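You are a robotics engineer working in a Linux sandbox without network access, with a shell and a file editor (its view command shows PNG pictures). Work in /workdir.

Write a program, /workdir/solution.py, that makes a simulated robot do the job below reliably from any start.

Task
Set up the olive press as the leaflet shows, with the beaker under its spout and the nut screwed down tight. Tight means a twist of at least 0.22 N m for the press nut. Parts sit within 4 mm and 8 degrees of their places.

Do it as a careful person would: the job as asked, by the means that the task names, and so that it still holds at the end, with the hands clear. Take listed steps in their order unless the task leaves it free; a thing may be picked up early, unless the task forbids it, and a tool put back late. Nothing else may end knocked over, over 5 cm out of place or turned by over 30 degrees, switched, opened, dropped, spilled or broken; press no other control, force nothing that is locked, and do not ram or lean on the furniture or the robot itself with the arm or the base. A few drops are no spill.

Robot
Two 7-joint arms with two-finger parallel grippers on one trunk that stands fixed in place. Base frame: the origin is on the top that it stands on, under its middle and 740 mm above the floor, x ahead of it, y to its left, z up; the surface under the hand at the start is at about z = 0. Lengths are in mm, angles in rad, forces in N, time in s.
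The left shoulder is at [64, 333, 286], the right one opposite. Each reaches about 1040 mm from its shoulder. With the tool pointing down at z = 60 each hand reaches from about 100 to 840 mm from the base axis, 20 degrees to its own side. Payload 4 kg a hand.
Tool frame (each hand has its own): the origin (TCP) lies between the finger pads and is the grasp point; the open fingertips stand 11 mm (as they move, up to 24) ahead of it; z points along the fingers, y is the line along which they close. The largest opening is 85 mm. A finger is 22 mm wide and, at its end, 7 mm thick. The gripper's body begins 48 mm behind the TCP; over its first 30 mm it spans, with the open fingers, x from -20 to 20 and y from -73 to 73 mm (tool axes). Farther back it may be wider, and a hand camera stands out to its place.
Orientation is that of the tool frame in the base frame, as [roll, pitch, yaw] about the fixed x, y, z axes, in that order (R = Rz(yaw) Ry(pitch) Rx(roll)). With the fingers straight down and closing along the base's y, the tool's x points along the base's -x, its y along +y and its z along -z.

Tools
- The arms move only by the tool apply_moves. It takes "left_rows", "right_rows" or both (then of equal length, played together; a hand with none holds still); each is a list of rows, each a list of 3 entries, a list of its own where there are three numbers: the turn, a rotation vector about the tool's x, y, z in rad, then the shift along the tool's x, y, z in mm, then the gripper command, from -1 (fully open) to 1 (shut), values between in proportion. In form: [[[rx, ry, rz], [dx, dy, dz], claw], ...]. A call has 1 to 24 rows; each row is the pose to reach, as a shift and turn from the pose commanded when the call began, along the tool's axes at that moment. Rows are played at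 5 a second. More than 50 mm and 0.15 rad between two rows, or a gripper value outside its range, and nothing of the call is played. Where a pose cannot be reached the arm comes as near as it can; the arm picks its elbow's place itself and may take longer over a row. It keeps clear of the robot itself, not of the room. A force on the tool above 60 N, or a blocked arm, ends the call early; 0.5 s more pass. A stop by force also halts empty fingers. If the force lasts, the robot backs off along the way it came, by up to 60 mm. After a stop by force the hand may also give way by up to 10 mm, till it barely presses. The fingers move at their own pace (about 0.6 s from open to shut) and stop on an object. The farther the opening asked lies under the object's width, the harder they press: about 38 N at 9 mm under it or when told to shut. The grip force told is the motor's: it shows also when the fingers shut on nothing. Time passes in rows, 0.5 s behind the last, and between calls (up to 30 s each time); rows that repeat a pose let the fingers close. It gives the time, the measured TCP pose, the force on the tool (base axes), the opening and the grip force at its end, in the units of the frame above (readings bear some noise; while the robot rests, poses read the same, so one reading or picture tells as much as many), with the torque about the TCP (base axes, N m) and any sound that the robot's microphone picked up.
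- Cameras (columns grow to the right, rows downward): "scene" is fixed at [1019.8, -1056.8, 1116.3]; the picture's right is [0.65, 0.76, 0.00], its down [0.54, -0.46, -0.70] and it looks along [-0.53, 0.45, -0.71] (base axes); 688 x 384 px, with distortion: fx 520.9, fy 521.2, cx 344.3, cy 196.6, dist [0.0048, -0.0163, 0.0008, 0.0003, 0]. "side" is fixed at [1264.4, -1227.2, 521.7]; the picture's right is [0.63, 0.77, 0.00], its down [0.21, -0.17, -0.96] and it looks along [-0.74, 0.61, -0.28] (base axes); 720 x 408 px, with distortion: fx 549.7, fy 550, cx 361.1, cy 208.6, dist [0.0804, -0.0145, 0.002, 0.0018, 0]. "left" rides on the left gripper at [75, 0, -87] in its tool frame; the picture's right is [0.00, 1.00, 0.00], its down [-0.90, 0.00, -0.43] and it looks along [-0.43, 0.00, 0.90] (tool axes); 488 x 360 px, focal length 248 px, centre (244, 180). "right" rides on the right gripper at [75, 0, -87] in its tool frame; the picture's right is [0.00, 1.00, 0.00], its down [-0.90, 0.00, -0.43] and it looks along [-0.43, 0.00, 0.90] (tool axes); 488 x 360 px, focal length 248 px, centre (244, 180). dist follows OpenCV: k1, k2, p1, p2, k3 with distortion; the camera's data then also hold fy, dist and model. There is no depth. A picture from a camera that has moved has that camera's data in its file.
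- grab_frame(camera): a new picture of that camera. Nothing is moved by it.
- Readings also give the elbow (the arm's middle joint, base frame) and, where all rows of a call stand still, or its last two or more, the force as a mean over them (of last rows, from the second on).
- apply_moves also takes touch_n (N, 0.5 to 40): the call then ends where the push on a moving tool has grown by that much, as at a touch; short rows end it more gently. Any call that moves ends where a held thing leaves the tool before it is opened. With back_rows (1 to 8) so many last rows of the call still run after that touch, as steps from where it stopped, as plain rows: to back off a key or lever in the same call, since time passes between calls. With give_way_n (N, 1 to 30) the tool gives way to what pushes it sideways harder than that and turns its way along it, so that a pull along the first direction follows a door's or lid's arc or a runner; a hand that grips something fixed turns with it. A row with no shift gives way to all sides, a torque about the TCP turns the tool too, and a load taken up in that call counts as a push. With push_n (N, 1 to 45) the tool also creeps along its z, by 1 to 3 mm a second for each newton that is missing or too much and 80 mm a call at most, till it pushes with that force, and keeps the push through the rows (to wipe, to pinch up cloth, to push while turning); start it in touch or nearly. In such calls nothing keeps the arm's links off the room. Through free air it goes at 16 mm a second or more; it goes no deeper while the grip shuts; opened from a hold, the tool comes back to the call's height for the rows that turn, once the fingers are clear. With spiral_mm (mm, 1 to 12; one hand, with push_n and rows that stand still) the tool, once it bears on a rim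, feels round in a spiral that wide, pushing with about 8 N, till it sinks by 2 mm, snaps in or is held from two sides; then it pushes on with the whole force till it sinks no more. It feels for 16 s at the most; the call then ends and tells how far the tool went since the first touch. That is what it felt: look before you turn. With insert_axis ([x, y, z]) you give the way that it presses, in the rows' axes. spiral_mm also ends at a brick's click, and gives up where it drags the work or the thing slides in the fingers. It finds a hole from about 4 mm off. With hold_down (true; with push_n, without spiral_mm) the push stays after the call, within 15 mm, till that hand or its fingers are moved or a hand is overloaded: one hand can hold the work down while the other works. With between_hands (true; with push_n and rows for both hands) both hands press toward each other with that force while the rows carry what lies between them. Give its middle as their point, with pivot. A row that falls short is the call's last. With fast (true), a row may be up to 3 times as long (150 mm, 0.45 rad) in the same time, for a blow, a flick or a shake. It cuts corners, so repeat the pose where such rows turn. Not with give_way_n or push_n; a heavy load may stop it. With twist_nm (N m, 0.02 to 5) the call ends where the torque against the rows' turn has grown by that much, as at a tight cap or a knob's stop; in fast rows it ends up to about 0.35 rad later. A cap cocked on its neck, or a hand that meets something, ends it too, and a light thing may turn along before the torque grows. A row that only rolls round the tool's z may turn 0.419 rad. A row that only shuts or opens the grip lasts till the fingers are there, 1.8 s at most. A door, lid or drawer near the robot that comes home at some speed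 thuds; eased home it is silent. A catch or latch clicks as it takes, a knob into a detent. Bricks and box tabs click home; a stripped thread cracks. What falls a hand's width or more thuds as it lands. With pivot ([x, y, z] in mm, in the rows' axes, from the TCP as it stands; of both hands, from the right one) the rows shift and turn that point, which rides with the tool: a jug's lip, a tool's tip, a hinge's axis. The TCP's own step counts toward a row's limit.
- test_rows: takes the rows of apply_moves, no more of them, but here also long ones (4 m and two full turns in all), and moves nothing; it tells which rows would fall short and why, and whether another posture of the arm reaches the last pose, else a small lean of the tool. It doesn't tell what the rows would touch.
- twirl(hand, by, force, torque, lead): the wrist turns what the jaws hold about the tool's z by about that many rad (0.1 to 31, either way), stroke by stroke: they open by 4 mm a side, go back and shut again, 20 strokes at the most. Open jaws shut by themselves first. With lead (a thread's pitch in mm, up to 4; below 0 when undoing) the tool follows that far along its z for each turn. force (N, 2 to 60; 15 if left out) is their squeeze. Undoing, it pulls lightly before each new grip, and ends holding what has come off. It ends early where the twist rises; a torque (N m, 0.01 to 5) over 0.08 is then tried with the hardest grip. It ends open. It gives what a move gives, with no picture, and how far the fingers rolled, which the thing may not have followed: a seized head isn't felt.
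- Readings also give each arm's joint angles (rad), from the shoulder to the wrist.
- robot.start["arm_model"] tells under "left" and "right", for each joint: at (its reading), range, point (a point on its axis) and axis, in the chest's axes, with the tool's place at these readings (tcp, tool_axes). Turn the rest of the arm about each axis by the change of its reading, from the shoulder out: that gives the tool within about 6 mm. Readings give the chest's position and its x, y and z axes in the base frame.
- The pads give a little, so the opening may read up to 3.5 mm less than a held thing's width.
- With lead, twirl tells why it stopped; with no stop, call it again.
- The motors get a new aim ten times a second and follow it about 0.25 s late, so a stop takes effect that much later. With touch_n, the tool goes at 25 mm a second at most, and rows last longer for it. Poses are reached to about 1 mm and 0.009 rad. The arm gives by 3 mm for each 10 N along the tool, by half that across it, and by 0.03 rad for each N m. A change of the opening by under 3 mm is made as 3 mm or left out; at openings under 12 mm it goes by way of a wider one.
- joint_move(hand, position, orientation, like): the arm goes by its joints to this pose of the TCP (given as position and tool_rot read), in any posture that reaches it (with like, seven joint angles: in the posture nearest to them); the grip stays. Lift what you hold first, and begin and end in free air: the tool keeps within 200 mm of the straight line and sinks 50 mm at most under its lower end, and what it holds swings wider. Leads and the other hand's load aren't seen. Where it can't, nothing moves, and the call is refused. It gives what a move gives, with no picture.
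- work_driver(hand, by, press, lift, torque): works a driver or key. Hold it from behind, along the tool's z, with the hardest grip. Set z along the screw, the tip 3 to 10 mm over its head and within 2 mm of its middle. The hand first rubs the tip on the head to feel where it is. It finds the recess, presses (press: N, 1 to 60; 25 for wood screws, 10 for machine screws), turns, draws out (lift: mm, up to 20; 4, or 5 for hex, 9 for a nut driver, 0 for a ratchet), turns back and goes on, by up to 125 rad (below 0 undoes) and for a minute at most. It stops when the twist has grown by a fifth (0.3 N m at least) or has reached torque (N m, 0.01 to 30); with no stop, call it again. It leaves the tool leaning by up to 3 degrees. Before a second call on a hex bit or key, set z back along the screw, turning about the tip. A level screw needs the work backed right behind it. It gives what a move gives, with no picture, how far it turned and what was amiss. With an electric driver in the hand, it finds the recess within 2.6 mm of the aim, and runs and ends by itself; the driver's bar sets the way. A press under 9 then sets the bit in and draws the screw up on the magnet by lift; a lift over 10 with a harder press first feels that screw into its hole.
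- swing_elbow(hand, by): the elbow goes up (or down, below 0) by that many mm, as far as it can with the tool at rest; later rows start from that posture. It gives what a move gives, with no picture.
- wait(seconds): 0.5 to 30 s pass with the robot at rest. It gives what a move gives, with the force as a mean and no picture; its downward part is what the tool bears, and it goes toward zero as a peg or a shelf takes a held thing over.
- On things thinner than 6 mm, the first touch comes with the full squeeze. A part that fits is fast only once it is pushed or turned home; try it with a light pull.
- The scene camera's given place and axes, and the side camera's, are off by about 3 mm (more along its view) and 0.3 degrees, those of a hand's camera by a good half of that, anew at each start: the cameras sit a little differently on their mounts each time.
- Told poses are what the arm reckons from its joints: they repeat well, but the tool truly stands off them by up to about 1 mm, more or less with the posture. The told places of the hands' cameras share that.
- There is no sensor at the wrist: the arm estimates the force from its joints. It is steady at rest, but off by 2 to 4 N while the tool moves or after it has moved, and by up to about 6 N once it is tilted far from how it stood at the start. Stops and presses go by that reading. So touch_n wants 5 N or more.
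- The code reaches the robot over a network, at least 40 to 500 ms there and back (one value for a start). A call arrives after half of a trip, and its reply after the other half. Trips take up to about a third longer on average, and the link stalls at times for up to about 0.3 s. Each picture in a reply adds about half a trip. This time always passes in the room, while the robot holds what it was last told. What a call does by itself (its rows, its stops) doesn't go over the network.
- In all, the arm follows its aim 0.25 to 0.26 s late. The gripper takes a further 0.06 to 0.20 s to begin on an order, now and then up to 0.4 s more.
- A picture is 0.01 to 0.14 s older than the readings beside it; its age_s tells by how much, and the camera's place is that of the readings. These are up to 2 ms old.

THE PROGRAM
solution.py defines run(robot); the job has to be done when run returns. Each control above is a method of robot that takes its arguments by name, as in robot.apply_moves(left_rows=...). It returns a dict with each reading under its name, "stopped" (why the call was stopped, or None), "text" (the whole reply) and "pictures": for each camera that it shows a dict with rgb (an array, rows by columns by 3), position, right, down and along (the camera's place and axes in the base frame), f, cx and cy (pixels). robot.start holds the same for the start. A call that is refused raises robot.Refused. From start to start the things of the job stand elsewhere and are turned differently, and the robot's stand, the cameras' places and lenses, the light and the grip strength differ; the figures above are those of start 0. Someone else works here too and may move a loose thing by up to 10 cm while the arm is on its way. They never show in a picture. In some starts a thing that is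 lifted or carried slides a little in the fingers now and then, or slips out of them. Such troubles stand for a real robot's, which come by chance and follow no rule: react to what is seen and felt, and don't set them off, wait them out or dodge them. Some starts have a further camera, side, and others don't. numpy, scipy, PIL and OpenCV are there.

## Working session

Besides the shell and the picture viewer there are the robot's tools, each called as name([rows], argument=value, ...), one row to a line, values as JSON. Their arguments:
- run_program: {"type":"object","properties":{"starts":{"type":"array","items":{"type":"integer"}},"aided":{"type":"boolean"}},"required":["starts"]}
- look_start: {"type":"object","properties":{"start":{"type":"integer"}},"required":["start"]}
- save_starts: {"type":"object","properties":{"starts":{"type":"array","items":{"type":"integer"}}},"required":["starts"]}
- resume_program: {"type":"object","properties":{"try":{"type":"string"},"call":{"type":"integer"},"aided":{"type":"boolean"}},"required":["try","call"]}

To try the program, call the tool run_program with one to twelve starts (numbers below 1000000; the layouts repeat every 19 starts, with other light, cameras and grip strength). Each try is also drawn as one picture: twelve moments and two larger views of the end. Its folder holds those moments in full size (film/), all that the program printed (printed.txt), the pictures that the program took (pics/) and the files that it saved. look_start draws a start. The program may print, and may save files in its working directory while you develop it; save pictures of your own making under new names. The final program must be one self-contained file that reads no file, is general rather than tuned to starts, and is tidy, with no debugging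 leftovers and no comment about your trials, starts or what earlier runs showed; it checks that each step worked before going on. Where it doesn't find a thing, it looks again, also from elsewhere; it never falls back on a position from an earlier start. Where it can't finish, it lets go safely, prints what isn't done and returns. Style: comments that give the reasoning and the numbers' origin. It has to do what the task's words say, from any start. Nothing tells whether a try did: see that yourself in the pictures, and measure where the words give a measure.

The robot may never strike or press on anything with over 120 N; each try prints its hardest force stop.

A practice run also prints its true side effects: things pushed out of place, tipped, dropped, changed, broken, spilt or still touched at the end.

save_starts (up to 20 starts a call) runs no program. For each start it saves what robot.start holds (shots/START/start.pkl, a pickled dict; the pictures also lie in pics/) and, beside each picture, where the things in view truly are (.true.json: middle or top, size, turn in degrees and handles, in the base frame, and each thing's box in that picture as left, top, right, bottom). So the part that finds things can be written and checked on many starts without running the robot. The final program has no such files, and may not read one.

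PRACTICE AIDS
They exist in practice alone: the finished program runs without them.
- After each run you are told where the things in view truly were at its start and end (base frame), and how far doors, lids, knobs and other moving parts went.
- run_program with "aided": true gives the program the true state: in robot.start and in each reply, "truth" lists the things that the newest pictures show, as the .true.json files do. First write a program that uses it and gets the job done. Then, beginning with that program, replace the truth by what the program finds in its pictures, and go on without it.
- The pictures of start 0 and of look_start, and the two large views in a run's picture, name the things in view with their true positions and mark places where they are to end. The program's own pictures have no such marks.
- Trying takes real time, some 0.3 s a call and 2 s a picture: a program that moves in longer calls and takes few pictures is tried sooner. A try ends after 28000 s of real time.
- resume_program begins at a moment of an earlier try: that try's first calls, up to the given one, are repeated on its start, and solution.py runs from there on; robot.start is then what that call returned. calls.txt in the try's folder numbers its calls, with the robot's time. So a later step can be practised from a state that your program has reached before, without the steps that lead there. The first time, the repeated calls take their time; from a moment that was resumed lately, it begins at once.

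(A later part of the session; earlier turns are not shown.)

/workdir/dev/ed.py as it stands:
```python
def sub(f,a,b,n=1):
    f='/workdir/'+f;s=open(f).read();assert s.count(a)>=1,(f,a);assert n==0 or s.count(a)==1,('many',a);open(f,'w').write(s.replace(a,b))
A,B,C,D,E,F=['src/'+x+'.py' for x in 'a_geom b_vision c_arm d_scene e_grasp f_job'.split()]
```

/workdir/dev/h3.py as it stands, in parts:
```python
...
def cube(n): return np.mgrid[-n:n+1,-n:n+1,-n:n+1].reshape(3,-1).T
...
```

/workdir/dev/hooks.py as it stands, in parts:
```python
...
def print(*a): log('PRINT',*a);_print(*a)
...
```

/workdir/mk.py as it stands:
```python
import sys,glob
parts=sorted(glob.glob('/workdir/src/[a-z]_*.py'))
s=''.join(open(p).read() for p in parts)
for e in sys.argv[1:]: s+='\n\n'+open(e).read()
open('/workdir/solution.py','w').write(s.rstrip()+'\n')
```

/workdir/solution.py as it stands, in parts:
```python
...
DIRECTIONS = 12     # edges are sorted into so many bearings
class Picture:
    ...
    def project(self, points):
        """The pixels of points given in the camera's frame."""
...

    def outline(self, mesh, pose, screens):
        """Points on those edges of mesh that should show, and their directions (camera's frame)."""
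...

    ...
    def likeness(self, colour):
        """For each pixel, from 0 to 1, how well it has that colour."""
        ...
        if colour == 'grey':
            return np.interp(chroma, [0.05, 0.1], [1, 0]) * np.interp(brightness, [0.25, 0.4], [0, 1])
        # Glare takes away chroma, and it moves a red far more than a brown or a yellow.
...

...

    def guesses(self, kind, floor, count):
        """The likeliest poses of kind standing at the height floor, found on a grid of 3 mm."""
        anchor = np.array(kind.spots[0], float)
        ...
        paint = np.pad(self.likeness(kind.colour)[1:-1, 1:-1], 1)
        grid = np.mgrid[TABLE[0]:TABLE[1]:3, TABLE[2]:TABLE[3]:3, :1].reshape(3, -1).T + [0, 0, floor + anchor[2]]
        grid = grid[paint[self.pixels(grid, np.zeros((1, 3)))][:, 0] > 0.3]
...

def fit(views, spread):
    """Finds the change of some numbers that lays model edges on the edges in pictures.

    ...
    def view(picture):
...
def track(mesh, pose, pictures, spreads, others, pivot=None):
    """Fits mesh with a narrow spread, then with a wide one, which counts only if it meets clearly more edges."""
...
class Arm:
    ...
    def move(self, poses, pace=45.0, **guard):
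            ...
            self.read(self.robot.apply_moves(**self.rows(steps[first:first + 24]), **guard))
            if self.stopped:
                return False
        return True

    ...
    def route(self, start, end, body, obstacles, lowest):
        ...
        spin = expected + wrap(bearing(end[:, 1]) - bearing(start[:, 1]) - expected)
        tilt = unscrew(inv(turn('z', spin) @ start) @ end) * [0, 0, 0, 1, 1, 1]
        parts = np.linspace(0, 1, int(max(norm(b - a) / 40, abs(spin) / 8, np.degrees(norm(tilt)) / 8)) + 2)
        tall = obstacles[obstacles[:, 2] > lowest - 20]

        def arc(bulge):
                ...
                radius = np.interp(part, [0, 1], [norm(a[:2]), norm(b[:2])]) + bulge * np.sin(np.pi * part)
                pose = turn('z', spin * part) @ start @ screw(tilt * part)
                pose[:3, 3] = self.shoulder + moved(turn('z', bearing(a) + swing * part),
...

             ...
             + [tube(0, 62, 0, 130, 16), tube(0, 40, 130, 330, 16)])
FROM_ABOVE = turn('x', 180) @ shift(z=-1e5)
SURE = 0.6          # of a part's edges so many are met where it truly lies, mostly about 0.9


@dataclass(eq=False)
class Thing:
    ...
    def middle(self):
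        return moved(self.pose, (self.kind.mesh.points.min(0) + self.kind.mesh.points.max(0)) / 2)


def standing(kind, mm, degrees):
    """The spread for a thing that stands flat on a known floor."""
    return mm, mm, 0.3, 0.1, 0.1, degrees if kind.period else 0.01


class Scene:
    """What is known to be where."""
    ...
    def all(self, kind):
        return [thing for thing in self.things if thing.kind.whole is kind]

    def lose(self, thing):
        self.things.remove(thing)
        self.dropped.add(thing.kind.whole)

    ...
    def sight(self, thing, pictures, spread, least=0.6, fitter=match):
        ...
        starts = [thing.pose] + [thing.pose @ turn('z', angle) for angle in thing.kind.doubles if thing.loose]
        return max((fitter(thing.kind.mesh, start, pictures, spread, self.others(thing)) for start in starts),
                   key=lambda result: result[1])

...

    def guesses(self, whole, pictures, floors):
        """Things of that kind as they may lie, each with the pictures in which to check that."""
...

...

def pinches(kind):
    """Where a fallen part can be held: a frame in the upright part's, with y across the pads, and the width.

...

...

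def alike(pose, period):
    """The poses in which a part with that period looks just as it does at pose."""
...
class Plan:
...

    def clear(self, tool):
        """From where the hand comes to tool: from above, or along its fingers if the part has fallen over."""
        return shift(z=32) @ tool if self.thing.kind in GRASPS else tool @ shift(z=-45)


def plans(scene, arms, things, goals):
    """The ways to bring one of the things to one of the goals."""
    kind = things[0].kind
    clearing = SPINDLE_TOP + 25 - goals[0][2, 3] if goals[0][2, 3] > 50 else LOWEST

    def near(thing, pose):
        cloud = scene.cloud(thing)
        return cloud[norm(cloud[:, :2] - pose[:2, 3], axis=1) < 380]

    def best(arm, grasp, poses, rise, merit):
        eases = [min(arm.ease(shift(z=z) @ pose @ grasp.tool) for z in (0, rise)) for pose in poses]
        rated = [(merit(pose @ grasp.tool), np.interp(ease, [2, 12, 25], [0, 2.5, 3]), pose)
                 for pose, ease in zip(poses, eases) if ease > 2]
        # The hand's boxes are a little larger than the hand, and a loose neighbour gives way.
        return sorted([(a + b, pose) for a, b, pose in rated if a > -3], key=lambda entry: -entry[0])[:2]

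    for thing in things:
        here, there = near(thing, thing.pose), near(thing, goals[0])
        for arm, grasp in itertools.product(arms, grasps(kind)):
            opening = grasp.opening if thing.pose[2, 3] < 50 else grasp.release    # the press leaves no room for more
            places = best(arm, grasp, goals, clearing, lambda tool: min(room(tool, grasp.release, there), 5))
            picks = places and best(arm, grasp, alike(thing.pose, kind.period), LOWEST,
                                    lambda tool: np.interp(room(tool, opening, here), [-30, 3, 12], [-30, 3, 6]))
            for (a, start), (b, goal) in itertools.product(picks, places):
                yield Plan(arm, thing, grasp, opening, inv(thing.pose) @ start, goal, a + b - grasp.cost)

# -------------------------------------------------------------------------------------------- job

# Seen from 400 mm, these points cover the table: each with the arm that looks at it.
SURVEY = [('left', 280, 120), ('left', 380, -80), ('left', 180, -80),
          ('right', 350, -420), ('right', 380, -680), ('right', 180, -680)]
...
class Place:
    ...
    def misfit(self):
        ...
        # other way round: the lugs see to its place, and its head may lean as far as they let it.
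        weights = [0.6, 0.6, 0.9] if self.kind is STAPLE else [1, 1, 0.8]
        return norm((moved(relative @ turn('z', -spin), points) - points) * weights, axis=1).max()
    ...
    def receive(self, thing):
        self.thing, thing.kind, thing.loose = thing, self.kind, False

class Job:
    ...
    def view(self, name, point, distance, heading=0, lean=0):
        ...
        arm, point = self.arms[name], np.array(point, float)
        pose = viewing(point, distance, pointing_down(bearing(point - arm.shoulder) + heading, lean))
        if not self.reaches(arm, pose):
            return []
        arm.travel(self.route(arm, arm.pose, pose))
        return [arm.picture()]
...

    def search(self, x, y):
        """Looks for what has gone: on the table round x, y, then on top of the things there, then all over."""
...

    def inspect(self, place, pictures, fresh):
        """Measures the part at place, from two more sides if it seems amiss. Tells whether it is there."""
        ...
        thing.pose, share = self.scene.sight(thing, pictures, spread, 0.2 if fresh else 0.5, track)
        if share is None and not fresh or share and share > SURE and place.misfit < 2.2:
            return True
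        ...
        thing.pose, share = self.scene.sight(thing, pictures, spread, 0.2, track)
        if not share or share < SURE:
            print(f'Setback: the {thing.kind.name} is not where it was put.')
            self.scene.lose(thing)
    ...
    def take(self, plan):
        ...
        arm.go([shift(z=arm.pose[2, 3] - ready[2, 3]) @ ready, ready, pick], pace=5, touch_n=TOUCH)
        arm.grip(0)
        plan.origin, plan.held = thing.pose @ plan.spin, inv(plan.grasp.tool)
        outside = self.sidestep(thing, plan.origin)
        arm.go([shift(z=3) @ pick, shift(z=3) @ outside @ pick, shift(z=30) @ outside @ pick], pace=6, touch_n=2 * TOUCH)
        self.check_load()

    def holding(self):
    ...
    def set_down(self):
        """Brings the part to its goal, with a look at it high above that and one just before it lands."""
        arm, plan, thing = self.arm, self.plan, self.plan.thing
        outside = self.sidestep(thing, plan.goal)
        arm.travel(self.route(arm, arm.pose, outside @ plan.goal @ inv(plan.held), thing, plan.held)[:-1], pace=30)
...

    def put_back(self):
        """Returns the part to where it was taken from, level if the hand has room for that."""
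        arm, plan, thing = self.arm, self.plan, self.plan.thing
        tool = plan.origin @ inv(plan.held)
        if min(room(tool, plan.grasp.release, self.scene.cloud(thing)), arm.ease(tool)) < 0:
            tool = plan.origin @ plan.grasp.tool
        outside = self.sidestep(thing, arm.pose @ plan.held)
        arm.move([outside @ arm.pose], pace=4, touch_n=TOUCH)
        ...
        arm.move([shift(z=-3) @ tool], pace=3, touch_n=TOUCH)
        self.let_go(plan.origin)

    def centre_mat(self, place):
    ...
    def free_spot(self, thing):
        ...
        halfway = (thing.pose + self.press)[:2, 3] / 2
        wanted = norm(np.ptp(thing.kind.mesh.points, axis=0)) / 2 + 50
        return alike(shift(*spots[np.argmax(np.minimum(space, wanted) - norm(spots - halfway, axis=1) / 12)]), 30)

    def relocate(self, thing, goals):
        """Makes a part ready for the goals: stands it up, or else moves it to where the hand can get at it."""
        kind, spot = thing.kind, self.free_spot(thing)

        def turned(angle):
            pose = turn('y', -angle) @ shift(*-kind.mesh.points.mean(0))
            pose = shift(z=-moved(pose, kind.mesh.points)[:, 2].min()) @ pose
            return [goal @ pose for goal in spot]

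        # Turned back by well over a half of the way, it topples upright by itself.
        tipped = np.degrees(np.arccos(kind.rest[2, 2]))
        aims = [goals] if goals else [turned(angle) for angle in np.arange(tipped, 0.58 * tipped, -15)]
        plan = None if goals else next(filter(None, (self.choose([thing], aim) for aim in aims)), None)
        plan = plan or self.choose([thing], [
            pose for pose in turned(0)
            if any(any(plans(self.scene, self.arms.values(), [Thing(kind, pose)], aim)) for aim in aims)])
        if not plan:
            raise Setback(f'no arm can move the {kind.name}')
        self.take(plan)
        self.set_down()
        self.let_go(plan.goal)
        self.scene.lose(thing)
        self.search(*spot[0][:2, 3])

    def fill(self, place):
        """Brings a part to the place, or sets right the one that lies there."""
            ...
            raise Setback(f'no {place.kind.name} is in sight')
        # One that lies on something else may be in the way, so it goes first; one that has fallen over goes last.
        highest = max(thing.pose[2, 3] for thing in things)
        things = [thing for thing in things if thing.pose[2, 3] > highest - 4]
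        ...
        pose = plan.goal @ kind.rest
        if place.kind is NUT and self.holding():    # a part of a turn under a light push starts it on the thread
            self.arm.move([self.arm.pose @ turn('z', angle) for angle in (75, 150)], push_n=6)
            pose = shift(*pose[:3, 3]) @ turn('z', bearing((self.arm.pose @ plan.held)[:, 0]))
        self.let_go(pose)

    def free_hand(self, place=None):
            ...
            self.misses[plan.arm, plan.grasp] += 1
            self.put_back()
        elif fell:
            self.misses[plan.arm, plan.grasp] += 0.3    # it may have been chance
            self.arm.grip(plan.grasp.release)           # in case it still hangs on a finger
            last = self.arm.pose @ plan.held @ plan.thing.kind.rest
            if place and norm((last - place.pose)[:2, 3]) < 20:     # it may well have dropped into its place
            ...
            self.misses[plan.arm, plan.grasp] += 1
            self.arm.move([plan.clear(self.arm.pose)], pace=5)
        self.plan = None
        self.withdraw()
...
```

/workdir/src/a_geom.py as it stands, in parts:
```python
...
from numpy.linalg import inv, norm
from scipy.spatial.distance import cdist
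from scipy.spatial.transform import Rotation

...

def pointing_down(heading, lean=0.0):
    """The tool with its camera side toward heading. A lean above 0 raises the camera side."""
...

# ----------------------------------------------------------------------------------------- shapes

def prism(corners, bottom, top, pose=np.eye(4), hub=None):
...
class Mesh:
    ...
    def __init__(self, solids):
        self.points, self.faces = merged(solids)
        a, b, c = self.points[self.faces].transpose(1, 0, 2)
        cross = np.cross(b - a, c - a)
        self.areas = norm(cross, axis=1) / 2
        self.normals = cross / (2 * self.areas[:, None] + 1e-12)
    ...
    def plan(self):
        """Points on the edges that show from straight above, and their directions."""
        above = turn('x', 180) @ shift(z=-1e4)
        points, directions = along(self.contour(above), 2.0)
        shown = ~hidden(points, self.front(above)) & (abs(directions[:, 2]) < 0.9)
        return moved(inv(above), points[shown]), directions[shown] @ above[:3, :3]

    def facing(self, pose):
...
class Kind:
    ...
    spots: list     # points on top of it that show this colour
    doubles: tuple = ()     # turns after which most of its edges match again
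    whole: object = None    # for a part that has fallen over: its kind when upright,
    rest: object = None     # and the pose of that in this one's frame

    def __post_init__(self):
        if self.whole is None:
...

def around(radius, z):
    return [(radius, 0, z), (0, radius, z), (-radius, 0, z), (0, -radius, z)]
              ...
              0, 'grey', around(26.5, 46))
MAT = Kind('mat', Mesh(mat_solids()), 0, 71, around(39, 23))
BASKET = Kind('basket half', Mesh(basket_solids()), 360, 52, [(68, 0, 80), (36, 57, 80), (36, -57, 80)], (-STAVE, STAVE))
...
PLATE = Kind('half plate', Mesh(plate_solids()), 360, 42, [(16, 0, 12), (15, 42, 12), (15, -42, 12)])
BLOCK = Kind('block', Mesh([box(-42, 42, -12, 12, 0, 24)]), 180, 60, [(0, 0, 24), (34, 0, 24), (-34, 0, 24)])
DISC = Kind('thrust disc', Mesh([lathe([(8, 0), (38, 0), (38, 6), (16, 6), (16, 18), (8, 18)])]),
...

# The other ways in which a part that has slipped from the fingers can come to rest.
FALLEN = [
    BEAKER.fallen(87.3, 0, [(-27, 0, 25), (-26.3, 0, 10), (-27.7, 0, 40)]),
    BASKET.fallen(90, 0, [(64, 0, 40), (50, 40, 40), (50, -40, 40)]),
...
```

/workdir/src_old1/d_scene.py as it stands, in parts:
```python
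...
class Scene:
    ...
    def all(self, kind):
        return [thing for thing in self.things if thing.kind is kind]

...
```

```bash
cd /workdir && export OMP_NUM_THREADS=1 PYTHONPATH=$PYTHONPATH:dev && python3 - <<'E'
from ed import *
import re
def cut(f,a,b,new=''):
    f='/workdir/'+f;s=open(f).read();i=s.index(a);j=len(s) if b is None else s.index(b,i);open(f,'w').write(s[:i]+new+s[j:])
# ---- geometry
sub(A,"from scipy.spatial.distance import cdist\n","from scipy.spatial import KDTree\nfrom scipy.spatial.distance import cdist\n")
sub(A,'''def pointing_down(''','''def tilt(pose):
    return np.degrees(np.arccos(np.clip(pose[2, 2], -1, 1)))


def pointing_down(''')
sub(A,'''# ----------------------------------------------------------------------------------------- shapes
''','''FROM_ABOVE = turn('x', 180) @ shift(z=-1e4)     # into the frame of an eye far above


# ----------------------------------------------------------------------------------------- shapes
''')
sub(A,'''        self.points, self.faces = merged(solids)
''','''        self.points, self.faces = merged(solids)
        self.middle = (self.points.min(0) + self.points.max(0)) / 2
        self.radius = norm(self.points - self.middle, axis=1).max()
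''')
sub(A,'''        above = turn('x', 180) @ shift(z=-1e4)
        points, directions = along(self.contour(above), 2.0)
        shown = ~hidden(points, self.front(above)) & (abs(directions[:, 2]) < 0.9)
        return moved(inv(above), points[shown]), directions[shown] @ above[:3, :3]
''','''        points, directions = along(self.contour(FROM_ABOVE), 2.0)
        shown = ~hidden(points, self.front(FROM_ABOVE)) & (abs(directions[:, 2]) < 0.9)
        return moved(inv(FROM_ABOVE), points[shown]), directions[shown] @ FROM_ABOVE[:3, :3]

    def foot(self, pose):
        """The height of its lowest point."""
        return moved(pose, self.points)[:, 2].min()
''')
cut(A,"    doubles: tuple = ()","def around",'''    doubles: tuple = ()     # turns after which most of its edges match again
    rolls: tuple = (0,)     # turns about its x that leave it as it was


''')
cut(A,"\n\n# The other ways in which a part",None,"\n")
sub(A,"0, 71, around(39, 23))","0, 71, around(39, 23), rolls=(0, 180))")
sub(A,"[(0, 0, 24), (34, 0, 24), (-34, 0, 24)])","[(0, 0, 24), (34, 0, 24), (-34, 0, 24)],\n             rolls=(0, 90, 180, 270))")
# ---- vision
sub(B,"return np.interp(chroma, [0.05, 0.1], [1, 0]) * np.interp(brightness, [0.25, 0.4], [0, 1])",
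"""warmth = chroma * np.cos(np.radians(hue - 45))      # beside a tan table, grey looks blue
            return np.interp(warmth, [0.05, 0.1], [1, 0]) * np.interp(brightness, [0.25, 0.4], [0, 1])""")
sub(B,'''    def outline(self''','''    def mask(self, triangles):
        """The pixels that the triangles cover (camera's frame)."""
        mask = np.zeros(self.size[::-1], np.uint8)
        for corners in self.project(triangles[(triangles[..., 2] > 5).all(1)]):
            cv2.fillConvexPoly(mask, corners.round().astype(np.int32), 1)
        return mask

    def outline(self''')
sub(B,'def guesses(self, kind, floor, count):','def guesses(self, kind, count):')
sub(B,'standing at the height floor, found','standing on the table, found')
sub(B,'[0, 0, floor + anchor[2]]','[0, 0, anchor[2]]')
sub(B,'''def fit(views, spread):''','''def cube(steps):
    return np.mgrid[-steps:steps + 1, -steps:steps + 1, -steps:steps + 1].reshape(3, -1).T


def tumble(mesh, spot, views):
    """The best scores and poses for mesh lying any way up near spot. Each view is (picture, wanted edges).

    Random attitudes are each tried on a grid of places, and the best breed more on ever finer grids.
    """
    random, mm = np.random.default_rng(0), mesh.radius / 8

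    def best(attitude, places):
        lines = moved(inv(FROM_ABOVE), mesh.contour(FROM_ABOVE @ attitude @ shift(*-mesh.middle)))
        lengths = norm((lines[:, 1] - lines[:, 0])[:, :2], axis=1)
        points, directions = along(lines, lengths.sum() / 36, lengths)
        places[:, 2] = np.maximum(places[:, 2], -lines[..., 2].min())       # it cannot lie in the table
        for some, keep in ((slice(0, None, 4), 40), (slice(None), 1)):
            scores = 0
            for (picture, _), ridge in zip(views, ridges):
                bearings = bearing(np.cross(spot - picture.eye[:3, 3], directions[some]).T) + 90
                bins = np.round(bearings * DIRECTIONS / 180).astype(int) % DIRECTIONS
                scores += ridge[(bins, *picture.pixels(places, points[some]))].mean(1) / len(views)
            places = places[np.argsort(-scores)[:keep]]
        return scores.max() * lengths.sum() ** 0.3, attitude, places[0]     # a short outline is met by chance

    tries = [(screw(np.r_[0, 0, 0, way]), spot + mm * (1.2 * cube(4) + [0, 0, 2]))
             for way in Rotation.random(1200, random).as_rotvec()]
    for keep, offspring, degrees in (60, 10, 9), (25, 16, 5), (8, 20, 2.5), (5, 0, 0):
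        ridges, kept = [picture.ridges(max(mm, 1.5), wanted) for picture, wanted in views], []
        for entry in sorted(itertools.starmap(best, tries), key=lambda entry: -entry[0]):
            if len(kept) < keep and all(apart(entry[1], other[1])[1] > 18 for other in kept):
                kept.append(entry)
        mm *= 0.6
        tries = [(screw(np.r_[0, 0, 0, random.normal(0, np.radians(degrees), 3) * (i > 0)]) @ attitude, place + mm * cube(2))
                 for _, attitude, place in kept for i in range(offspring)]
    return [(score, shift(*place) @ attitude @ shift(*-mesh.middle)) for score, attitude, place in kept]


def fit(views, spread):''')
# ---- scene
sub(D,"FROM_ABOVE = turn('x', 180) @ shift(z=-1e5)\n","")
sub(D,"mostly about 0.9\n","mostly about 0.9\nPROVEN = 0.72       # where a part may just as well not be, clutter meets up to 0.7 of them\n")
sub(D,"return moved(self.pose, (self.kind.mesh.points.min(0) + self.kind.mesh.points.max(0)) / 2)","return moved(self.pose, self.kind.mesh.middle)")
sub(D,'''def standing(kind, mm, degrees):
    """The spread for a thing that stands flat on a known floor."""
    return mm, mm, 0.3, 0.1, 0.1, degrees if kind.period else 0.01


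''','')
sub(D,'''self.kind.mesh.middle)
''','''self.kind.mesh.middle)

    def sliding(self, mm, degrees):
        """The spread if it has kept its height and its tilt."""
        return mm, mm, 0.3, 0.1, 0.1, degrees if self.kind.period or tilt(self.pose) > 5 else 0.01
''')
sub(D,"thing.kind.whole is kind","thing.kind is kind")
sub(D,"self.dropped.add(thing.kind.whole)","self.dropped.add(thing.kind)")
sub(D,"""        return max((fitter(thing.kind.mesh, start, pictures, spread, self.others(thing)) for start in starts),
                   key=lambda result: result[1])""","""        pivot = shift(*thing.pose[:3, 3])
        return max((fitter(thing.kind.mesh, start, pictures, spread, self.others(thing), pivot) for start in starts),
                   key=lambda result: result[1])""")
cut(D,"    def guesses(self, whole",None,'''    def guesses(self, kind, pictures):
        """Things of that kind as they may stand, each with the pictures in which to check that."""
        if kind is STAPLE:      # too small to be found alone, but they stand in the sockets of their rest
            return [(Thing(kind, rest.pose @ shift(0, y, 40 - STAPLE_DEPTH)), pictures) for rest in self.all(REST) for y in (-28, 28)]
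        return [(Thing(kind, pose, loose=kind not in (PRESS, LEAFLET)), [picture])
                for picture in pictures for pose in picture.guesses(kind, STOCK[kind] + 2)]

    def discover(self, kind, pictures):
        """Adds the things of that kind that stand upright on the table."""
        least, found = 0.35 if kind is LEAFLET else 0.6, []
        for thing, first in self.guesses(kind, pictures):
            if self.covered(thing) or any(share > 0.8 and apart(thing.pose, other.pose)[0] < 4 for share, other in found):
                continue
            thing.pose, share = self.sight(thing, first, thing.sliding(2, 3), least)
            if share and share > 0.45 and self.coloured(thing, first):
                thing.pose, share = self.sight(thing, pictures, thing.sliding(1, 1), least)
                found.append((share or 0, thing))
        for share, thing in sorted(found, key=lambda entry: -entry[0]):
            # A dropped part may lean a little on something, and one picture would not tell.
            sure = share > 0.8 and len(self.showing(thing, pictures, least)) > 1 if kind in self.dropped else share > SURE
            if sure and self.lacks(kind) and not self.covered(thing) and self.coloured(thing, pictures):
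                self.things.append(thing)

    def review(self, pictures):
        """Follows the loose things, forgets those that are gone and seeks all that are lacking."""
        for thing in [thing for thing in self.things if thing.loose]:
            pose, share = self.sight(thing, pictures, thing.sliding(1.5, 2))
            if share is not None:
                thing.pose = pose
                if share < SURE - 0.1:
                    self.things.remove(thing)
        for kind in STOCK:
            if self.lacks(kind):
                self.discover(kind, pictures)

    # ------------------------------------------------- parts that lie any way up, and on anything

    def unexplained(self, kind, picture):
        """Which pixels hold a clear edge that no known thing accounts for. The leaflet could account for any."""
        eye = inv(picture.eye)
        faces = [thing.kind.mesh.front(eye @ thing.pose) for thing in self.all(LEAFLET) + self.all(kind)]
        known = picture.mask(np.vstack([picture.hand, STAND.front(eye), *faces]))
        for thing in self.things:
            columns, rows = picture.project(picture.outline(thing.kind.mesh, eye @ thing.pose, [])[0]).round().astype(int).T
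            known[rows, columns] = 1
        return (picture.edges[0] > 0.45) & (cv2.dilate(known, np.ones((5, 5))) == 0)

    def suspects(self, kind, pictures):
        """The likeliest places of such a part: the best matches where unexplained edges of its colour crowd."""
        radius = kind.mesh.radius
        views = [(picture, self.unexplained(kind, picture)) for picture in pictures]
        grid = np.mgrid[TABLE[0]:TABLE[1]:7, TABLE[2]:TABLE[3]:7, 6:SPINDLE_TOP:7].reshape(3, -1).T
        borne = KDTree(self.cloud()[::8]).query(grid, distance_upper_bound=radius / 2)[0] < radius
        grid = grid[borne | (grid[:, 2] < 0.75 * radius)]
        crowds, seen = [], []
        for picture, wanted in views:
            edges = wanted * picture.edges[0] * cv2.dilate(picture.likeness(kind.colour), np.ones((5, 5)))
            crowd = cv2.GaussianBlur(edges, (0, 0), radius * picture.focus / picture.eye[2, 3] / 3)
            pixels = picture.pixels(grid, np.zeros((1, 3)))
            seen.append(np.pad(1 - picture.mask(picture.hand)[1:-1, 1:-1], 1)[pixels][:, 0])
            crowds.append(np.sqrt(crowd)[pixels][:, 0] * seen[-1])
        scores, found = np.sum(crowds, axis=0) / (np.sum(seen, axis=0) + 0.5), []
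        for _ in range(8 if kind.colour == 'grey' else 3):      # every glint is grey
            best = np.argmax(scores)
            showing = [view for view, shown in zip(views, seen) if shown[best]]
            found += tumble(kind.mesh, grid[best], showing)[:1] if showing else []
            scores[norm((grid - grid[best])[:, :2], axis=1) < radius] = 0
        return [moved(pose, kind.mesh.middle) for _, pose in sorted(found, key=lambda entry: -entry[0])]

    def identify(self, kind, spot, pictures):
        """Adds the part if close pictures show it near spot, and tells whether they do."""
        mesh, found = kind.mesh, []
        for score, pose in tumble(mesh, spot, [(picture, self.unexplained(kind, picture)) for picture in pictures]):
            centred = [shift(*mesh.middle) @ turn('x', roll) @ shift(*-mesh.middle) for roll in kind.rolls]
            thing = Thing(kind, min((pose @ roll for roll in centred), key=tilt))
            showing = self.showing(thing, pictures, 0.4)
            if len(showing) > 1:
                thing.pose, share = track(mesh, thing.pose, showing, [(1, 1, 1, 2, 2, 2), (2, 2, 3, 5, 5, 5)],
                                          self.others(), shift(*thing.middle))
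                if share > PROVEN and mesh.foot(thing.pose) > -5:
                    found.append((share * np.sqrt(score), thing))
        if found:
            _, thing = max(found, key=lambda entry: entry[0])
            thing.pose = shift(z=max(0, -mesh.foot(thing.pose))) @ thing.pose
            self.things.append(thing)
        return bool(found)

''')
# ---- grasps
cut(E,"def pinches(kind):","def alike",'''# Where a part that has fallen over can be held: a frame with its y across the pads, and the width.
ACROSS, UPWARD = turn('z', 90), turn('x', 90)
PINCHES = {
    BEAKER: [(shift(z=24), 55)],
    MAT: [(shift(39, 0, 11.5) @ ACROSS, 36), (shift(44, 0, 11.5) @ UPWARD, 23)],
    # An end stave with its lug, the stave next to that by the rim, or from rim to foot.
    BASKET: [(turn('z', side * STAVE * stave + 90) @ shift(3 * side, -radius, z), width) for side in (-1, 1)
             for stave, radius, z, width in ((4, 77.2, 56, 26.4), (3, 67.7, 68, 7.5))] + [(shift(62, 0, 40) @ UPWARD, 80)],
    # Lying, its head is only 8 mm high, so just the corners of the pads get at it.
    STAPLE: [(shift(0, y, z) @ ACROSS, 34) for y, z in ((12.5, 38), (6, 38), (0, 33))] + [(shift(8, 0, 38), 8)],
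    PLATE: [(shift(31.4, 0, 6) @ ACROSS, 59)] + [(shift(20, y, 6) @ UPWARD, 12) for y in (-42, 42)],
    BLOCK: [(shift(x, 0, 12) @ frame, 24) for x in (0, 25) for frame in (shift(), UPWARD)],
    DISC: [(shift(z=2), 76), (shift(28, 0, 3) @ UPWARD, 6)],
    NUT: [(shift(z=z), 34) for z in (6, 16)]}


@cache
def rescues(kind):
    """Each pinch from all sides that the part itself leaves open to the hand."""
    found, aloft = [], shift(z=500)
    for (frame, width), heading, lean in itertools.product(PINCHES[kind], (0, 180), range(0, 360, 15)):
        tool = frame @ pointing_down(heading, lean) @ shift(z=11 - tip_ahead(width))
        found.append(Grasp(tool, width, min(5, (WIDEST - width) / 2), 2))
    return [grasp for grasp in found if room(aloft @ grasp.tool, grasp.opening, moved(aloft, kind.mesh.skin)) > 1]


''')
cut(E,"    def clear(self, tool):",None,'''    def clear(self, tool):
        """From where the hand comes to tool: from above the part, or along its fingers if that has fallen over."""
        usual = self.grasp in GRASPS[self.thing.kind]
        return shift(*32 * self.thing.pose[:3, 2]) @ tool if usual else tool @ shift(z=-45)


def plans(scene, arms, things, goals):
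    """The ways to bring one of the things to one of the goals."""
    kind = things[0].kind
    level = kind.mesh.foot(goals[0])
    clearing = SPINDLE_TOP + 25 - level if level > 50 else LOWEST

    def near(thing, pose):
        cloud = scene.cloud(thing)
        return cloud[norm(cloud[:, :2] - pose[:2, 3], axis=1) < 380]

    def best(arm, grasp, poses, rise, merit):
        poses = [pose for pose in poses if pose[2] @ grasp.tool[:, 2] < -0.3]      # the hand comes from above
        eases = [min(arm.ease(shift(z=z) @ pose @ grasp.tool) for z in (0, rise)) for pose in poses]
        rated = [(merit(pose @ grasp.tool), np.interp(ease, [2, 12, 25], [0, 2.5, 3]), pose)
                 for pose, ease in zip(poses, eases) if ease > 2]
        # The hand's boxes are a little larger than the hand, and a loose neighbour gives way.
        return sorted([(a + b, pose) for a, b, pose in rated if a > -3], key=lambda entry: -entry[0])[:2]

    for thing in things:
        here, there, starts = near(thing, thing.pose), near(thing, goals[0]), alike(thing.pose, kind.period)
        # A makeshift grasp only serves to stand a part up. A staple cannot stand, so it goes straight in.
        makeshift = tilt(thing.pose) > 10 and (level < 5 or kind is STAPLE)
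        for arm, grasp in itertools.product(arms, GRASPS[kind] + (rescues(kind) if makeshift else [])):
            opening = grasp.opening if kind.mesh.foot(thing.pose) < 50 else grasp.release  # the press leaves no more room
            picks = best(arm, grasp, starts, LOWEST, lambda tool: np.interp(room(tool, opening, here), [-30, 3, 12], [-30, 3, 6]))
            places = picks and best(arm, grasp, goals, clearing, lambda tool: min(room(tool, grasp.release, there), 5))
            for (a, start), (b, goal) in itertools.product(picks, places):
                yield Plan(arm, thing, grasp, opening, inv(thing.pose) @ start, goal, a + b - grasp.cost)
''')
# ---- arm
sub(C,"""            if self.stopped:
                return False
        return True""","""            if self.stopped or apart(self.pose, steps[:first + 24][-1])[0] > 15:
                return False
        return True""")
sub(C,"tilt = unscrew(","tip = unscrew(");sub(C,"np.degrees(norm(tilt))","np.degrees(norm(tip))");sub(C,"screw(tilt * part)","screw(tip * part)")
# ---- job
sub(F,"weights = [0.6, 0.6, 0.9] if self.kind is STAPLE else [1, 1, 0.8]","weights = {STAPLE: (0.6, 0.6, 0.9), BEAKER: (1, 1, 0.4)}.get(self.kind, (1, 1, 0.8))")
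sub(F,"self.thing, thing.kind, thing.loose = thing, self.kind, False","self.thing, thing.loose = thing, False")
sub(F,'''        pose = viewing(point, distance, pointing_down(bearing(point - arm.shoulder) + heading, lean))
        if not self.reaches(arm, pose):
            return []
''','''        attitude, cloud = pointing_down(bearing(point - arm.shoulder) + heading, lean), self.scene.cloud()
        poses = (viewing(point, distance + back, attitude) for back in itertools.count(0, 20))
        pose = next(pose for pose in poses if room(pose, WIDEST, cloud) > 15)
        if not self.reaches(arm, pose):
            return []
''')
cut(F,"    def search(self, x, y):","    def inspect(",'''    def surround(self, point, distance):
        """Pictures of point from three sides, by the other arm too if the one at work does not get there."""
        pictures = []
        for name in sorted(self.arms, key=lambda name: name != self.arm.name):
            if len(pictures) < 2:
                pictures += sum((self.view(name, point, distance, heading) for heading in (-100, 0, 100)), [])
        return pictures

    def hunt(self, pictures):
        """Seeks the lacking parts: upright ones in these pictures, others with a close look at what may be one."""
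        self.scene.review(pictures)
        for kind in self.lacking():
            for spot in self.scene.suspects(kind, pictures)[:3] if pictures and kind is not REST else []:
                closer = self.surround(spot, 150 + 1.3 * kind.mesh.radius)
                if closer and self.scene.identify(kind, spot, closer):
                    break

    def search(self, x, y):
        """Looks for what has gone round x, y, and then all over the table."""
        self.hunt(self.surround((x, y, 30), 330))
        if self.lacking():
            self.hunt(self.survey())

''')
sub(F,"if share is None and not fresh or share and share > SURE and place.misfit < 2.2:","least = SURE if thing.kind is BASKET else PROVEN    # the basket's hoops hide some of its edges\n        if share is None and not fresh or share and share > least and place.misfit < 2.2:")
sub(F,"        if not share or share < SURE:\n            print(f'Setback: the {thing.kind.name} is not where","        if not share or share < least:\n            print(f'Setback: the {thing.kind.name} is not where")
sub(F,'''        arm.grip(0)
        plan.origin, plan.held''','''        arm.grip(0)
        if abs(arm.opening - plan.grasp.width) > 6:
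            self.scene.lose(thing)
            raise Setback(f'the fingers did not close on the {thing.kind.name}')
        plan.origin, plan.held''')
sub(F,"pace=6, touch_n=2 * TOUCH)\n        self.check_load()\n","pace=6, touch_n=2 * TOUCH)\n")
sub(F,'''with a look at it high above that and one just before it lands."""
        arm, plan, thing = self.arm, self.plan, self.plan.thing
''','''with a look at it first, one high above that and one just before it lands."""
        arm, plan, thing = self.arm, self.plan, self.plan.thing
        self.check_load()
''')
sub(F,'''    def put_back(self):
        """Returns the part to where it was taken from, level if the hand has room for that."""
        arm, plan, thing = self.arm, self.plan, self.plan.thing
        tool = plan.origin @ inv(plan.held)
        if min(room(tool, plan.grasp.release, self.scene.cloud(thing)), arm.ease(tool)) < 0:
            tool = plan.origin @ plan.grasp.tool
''','''    def put_aside(self, pose):
        """Lowers the part till it touches down at about pose, and leaves it there."""
        arm, plan, thing = self.arm, self.plan, self.plan.thing
        tool = pose @ inv(plan.held)
        if min(room(tool, plan.grasp.release, self.scene.cloud(thing)), arm.ease(tool)) < 0:
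            tool = pose @ plan.grasp.tool   # it has slid too far in the fingers to make up for that
''')
sub(F,"        self.let_go(plan.origin)\n","        self.let_go(pose)\n")
sub(F,"            self.put_back()\n","            self.put_aside(plan.origin)\n")
sub(F,"wanted = norm(np.ptp(thing.kind.mesh.points, axis=0)) / 2 + 50","wanted = thing.kind.mesh.radius + 50")
cut(F,"    def relocate(self","    def fill(",'''    def relocate(self, thing, goals):
        """Makes a part ready for the goals: stands it up on a bare spot, or else just moves it there."""
        kind, spot = thing.kind, self.free_spot(thing)
        rest = UPWARD if kind is STAPLE else shift()    # a staple is laid flat

        def laid(*attitudes):
            centred = [shift(*-moved(attitude, kind.mesh.middle)) @ attitude for attitude in attitudes]
            return [goal @ shift(z=-kind.mesh.foot(pose)) @ pose for goal in spot for pose in centred]

        aims = [[pose for pose in laid(rest) if any(plans(self.scene, self.arms.values(), [Thing(kind, pose)], goals))]]
        # The hand turns a part by some 120 degrees at most. Let go on its edge, it topples the rest of the way.
        for angle in range(15, 31 if kind in (BEAKER, BASKET, BLOCK) else 76, 15):
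            aims.append(laid(*(turn('y', angle) @ turn('z', spin) @ rest for spin in (0, 90, 180, 270))))
        plan = next(filter(None, (self.choose([thing], aim) for aim in aims + [laid(thing.pose)])), None)
        if not plan:
            self.scene.lose(thing)      # perhaps it does not lie as it seemed to
            raise Setback(f'no arm can move the {kind.name}')
        self.take(plan)
        self.put_aside(plan.goal)
        self.scene.lose(thing)
        self.search(*spot[0][:2, 3])

''')
cut(F,"        highest = max(thing.pose[2, 3] for thing in things)","        if place.kind is NUT and self.holding()",'''        tops = {thing: moved(thing.pose, thing.kind.mesh.points)[:, 2].max() for thing in things}
        things = [thing for thing in things if tops[thing] > max(tops.values()) - 4]
        goals = self.goals(place)
        plan = self.choose(things, goals)
        if not plan:
            self.relocate(things[0], goals)
            return
        self.take(plan)
        self.set_down()
        place.receive(plan.thing)
        pose = plan.goal
''')
sub(F,"        # One that lies on something else may be in the way, so it goes first; one that has fallen over goes last.\n","        # The highest goes first, as it may lie on another.\n")
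sub(F,"last = self.arm.pose @ plan.held @ plan.thing.kind.rest","last = self.arm.pose @ plan.held")
sub(F,"""            self.arm.move([plan.clear(self.arm.pose)], pace=5)
        self.plan = None""","""            self.arm.grip(max(plan.opening, self.arm.opening + 4))
            self.arm.move([plan.clear(self.arm.pose)], pace=5)
        self.plan = None""")
E
tail -5 src/a_geom.py; python3 mk.py; python3 -m pyflakes solution.py 2>&1 | head; grep -n "whole\|\.rest\b\|FALLEN\|standing(" solution.py
```

```text
             rolls=(0, 90, 180, 270))
DISC = Kind('thrust disc', Mesh([lathe([(8, 0), (38, 0), (38, 6), (16, 6), (16, 18), (8, 18)])]),
            0, 8, around(29, 6))
NUT = Kind('nut', Mesh(nut_solids()), 180, 'dark', [(0, 12, 22), (0, -12, 22), (58, 0, 19), (-58, 0, 19)])

python3.13: No module named pyflakes
191:# underside: halves on the axis of the whole, with their body toward +x, others in their middle.
```

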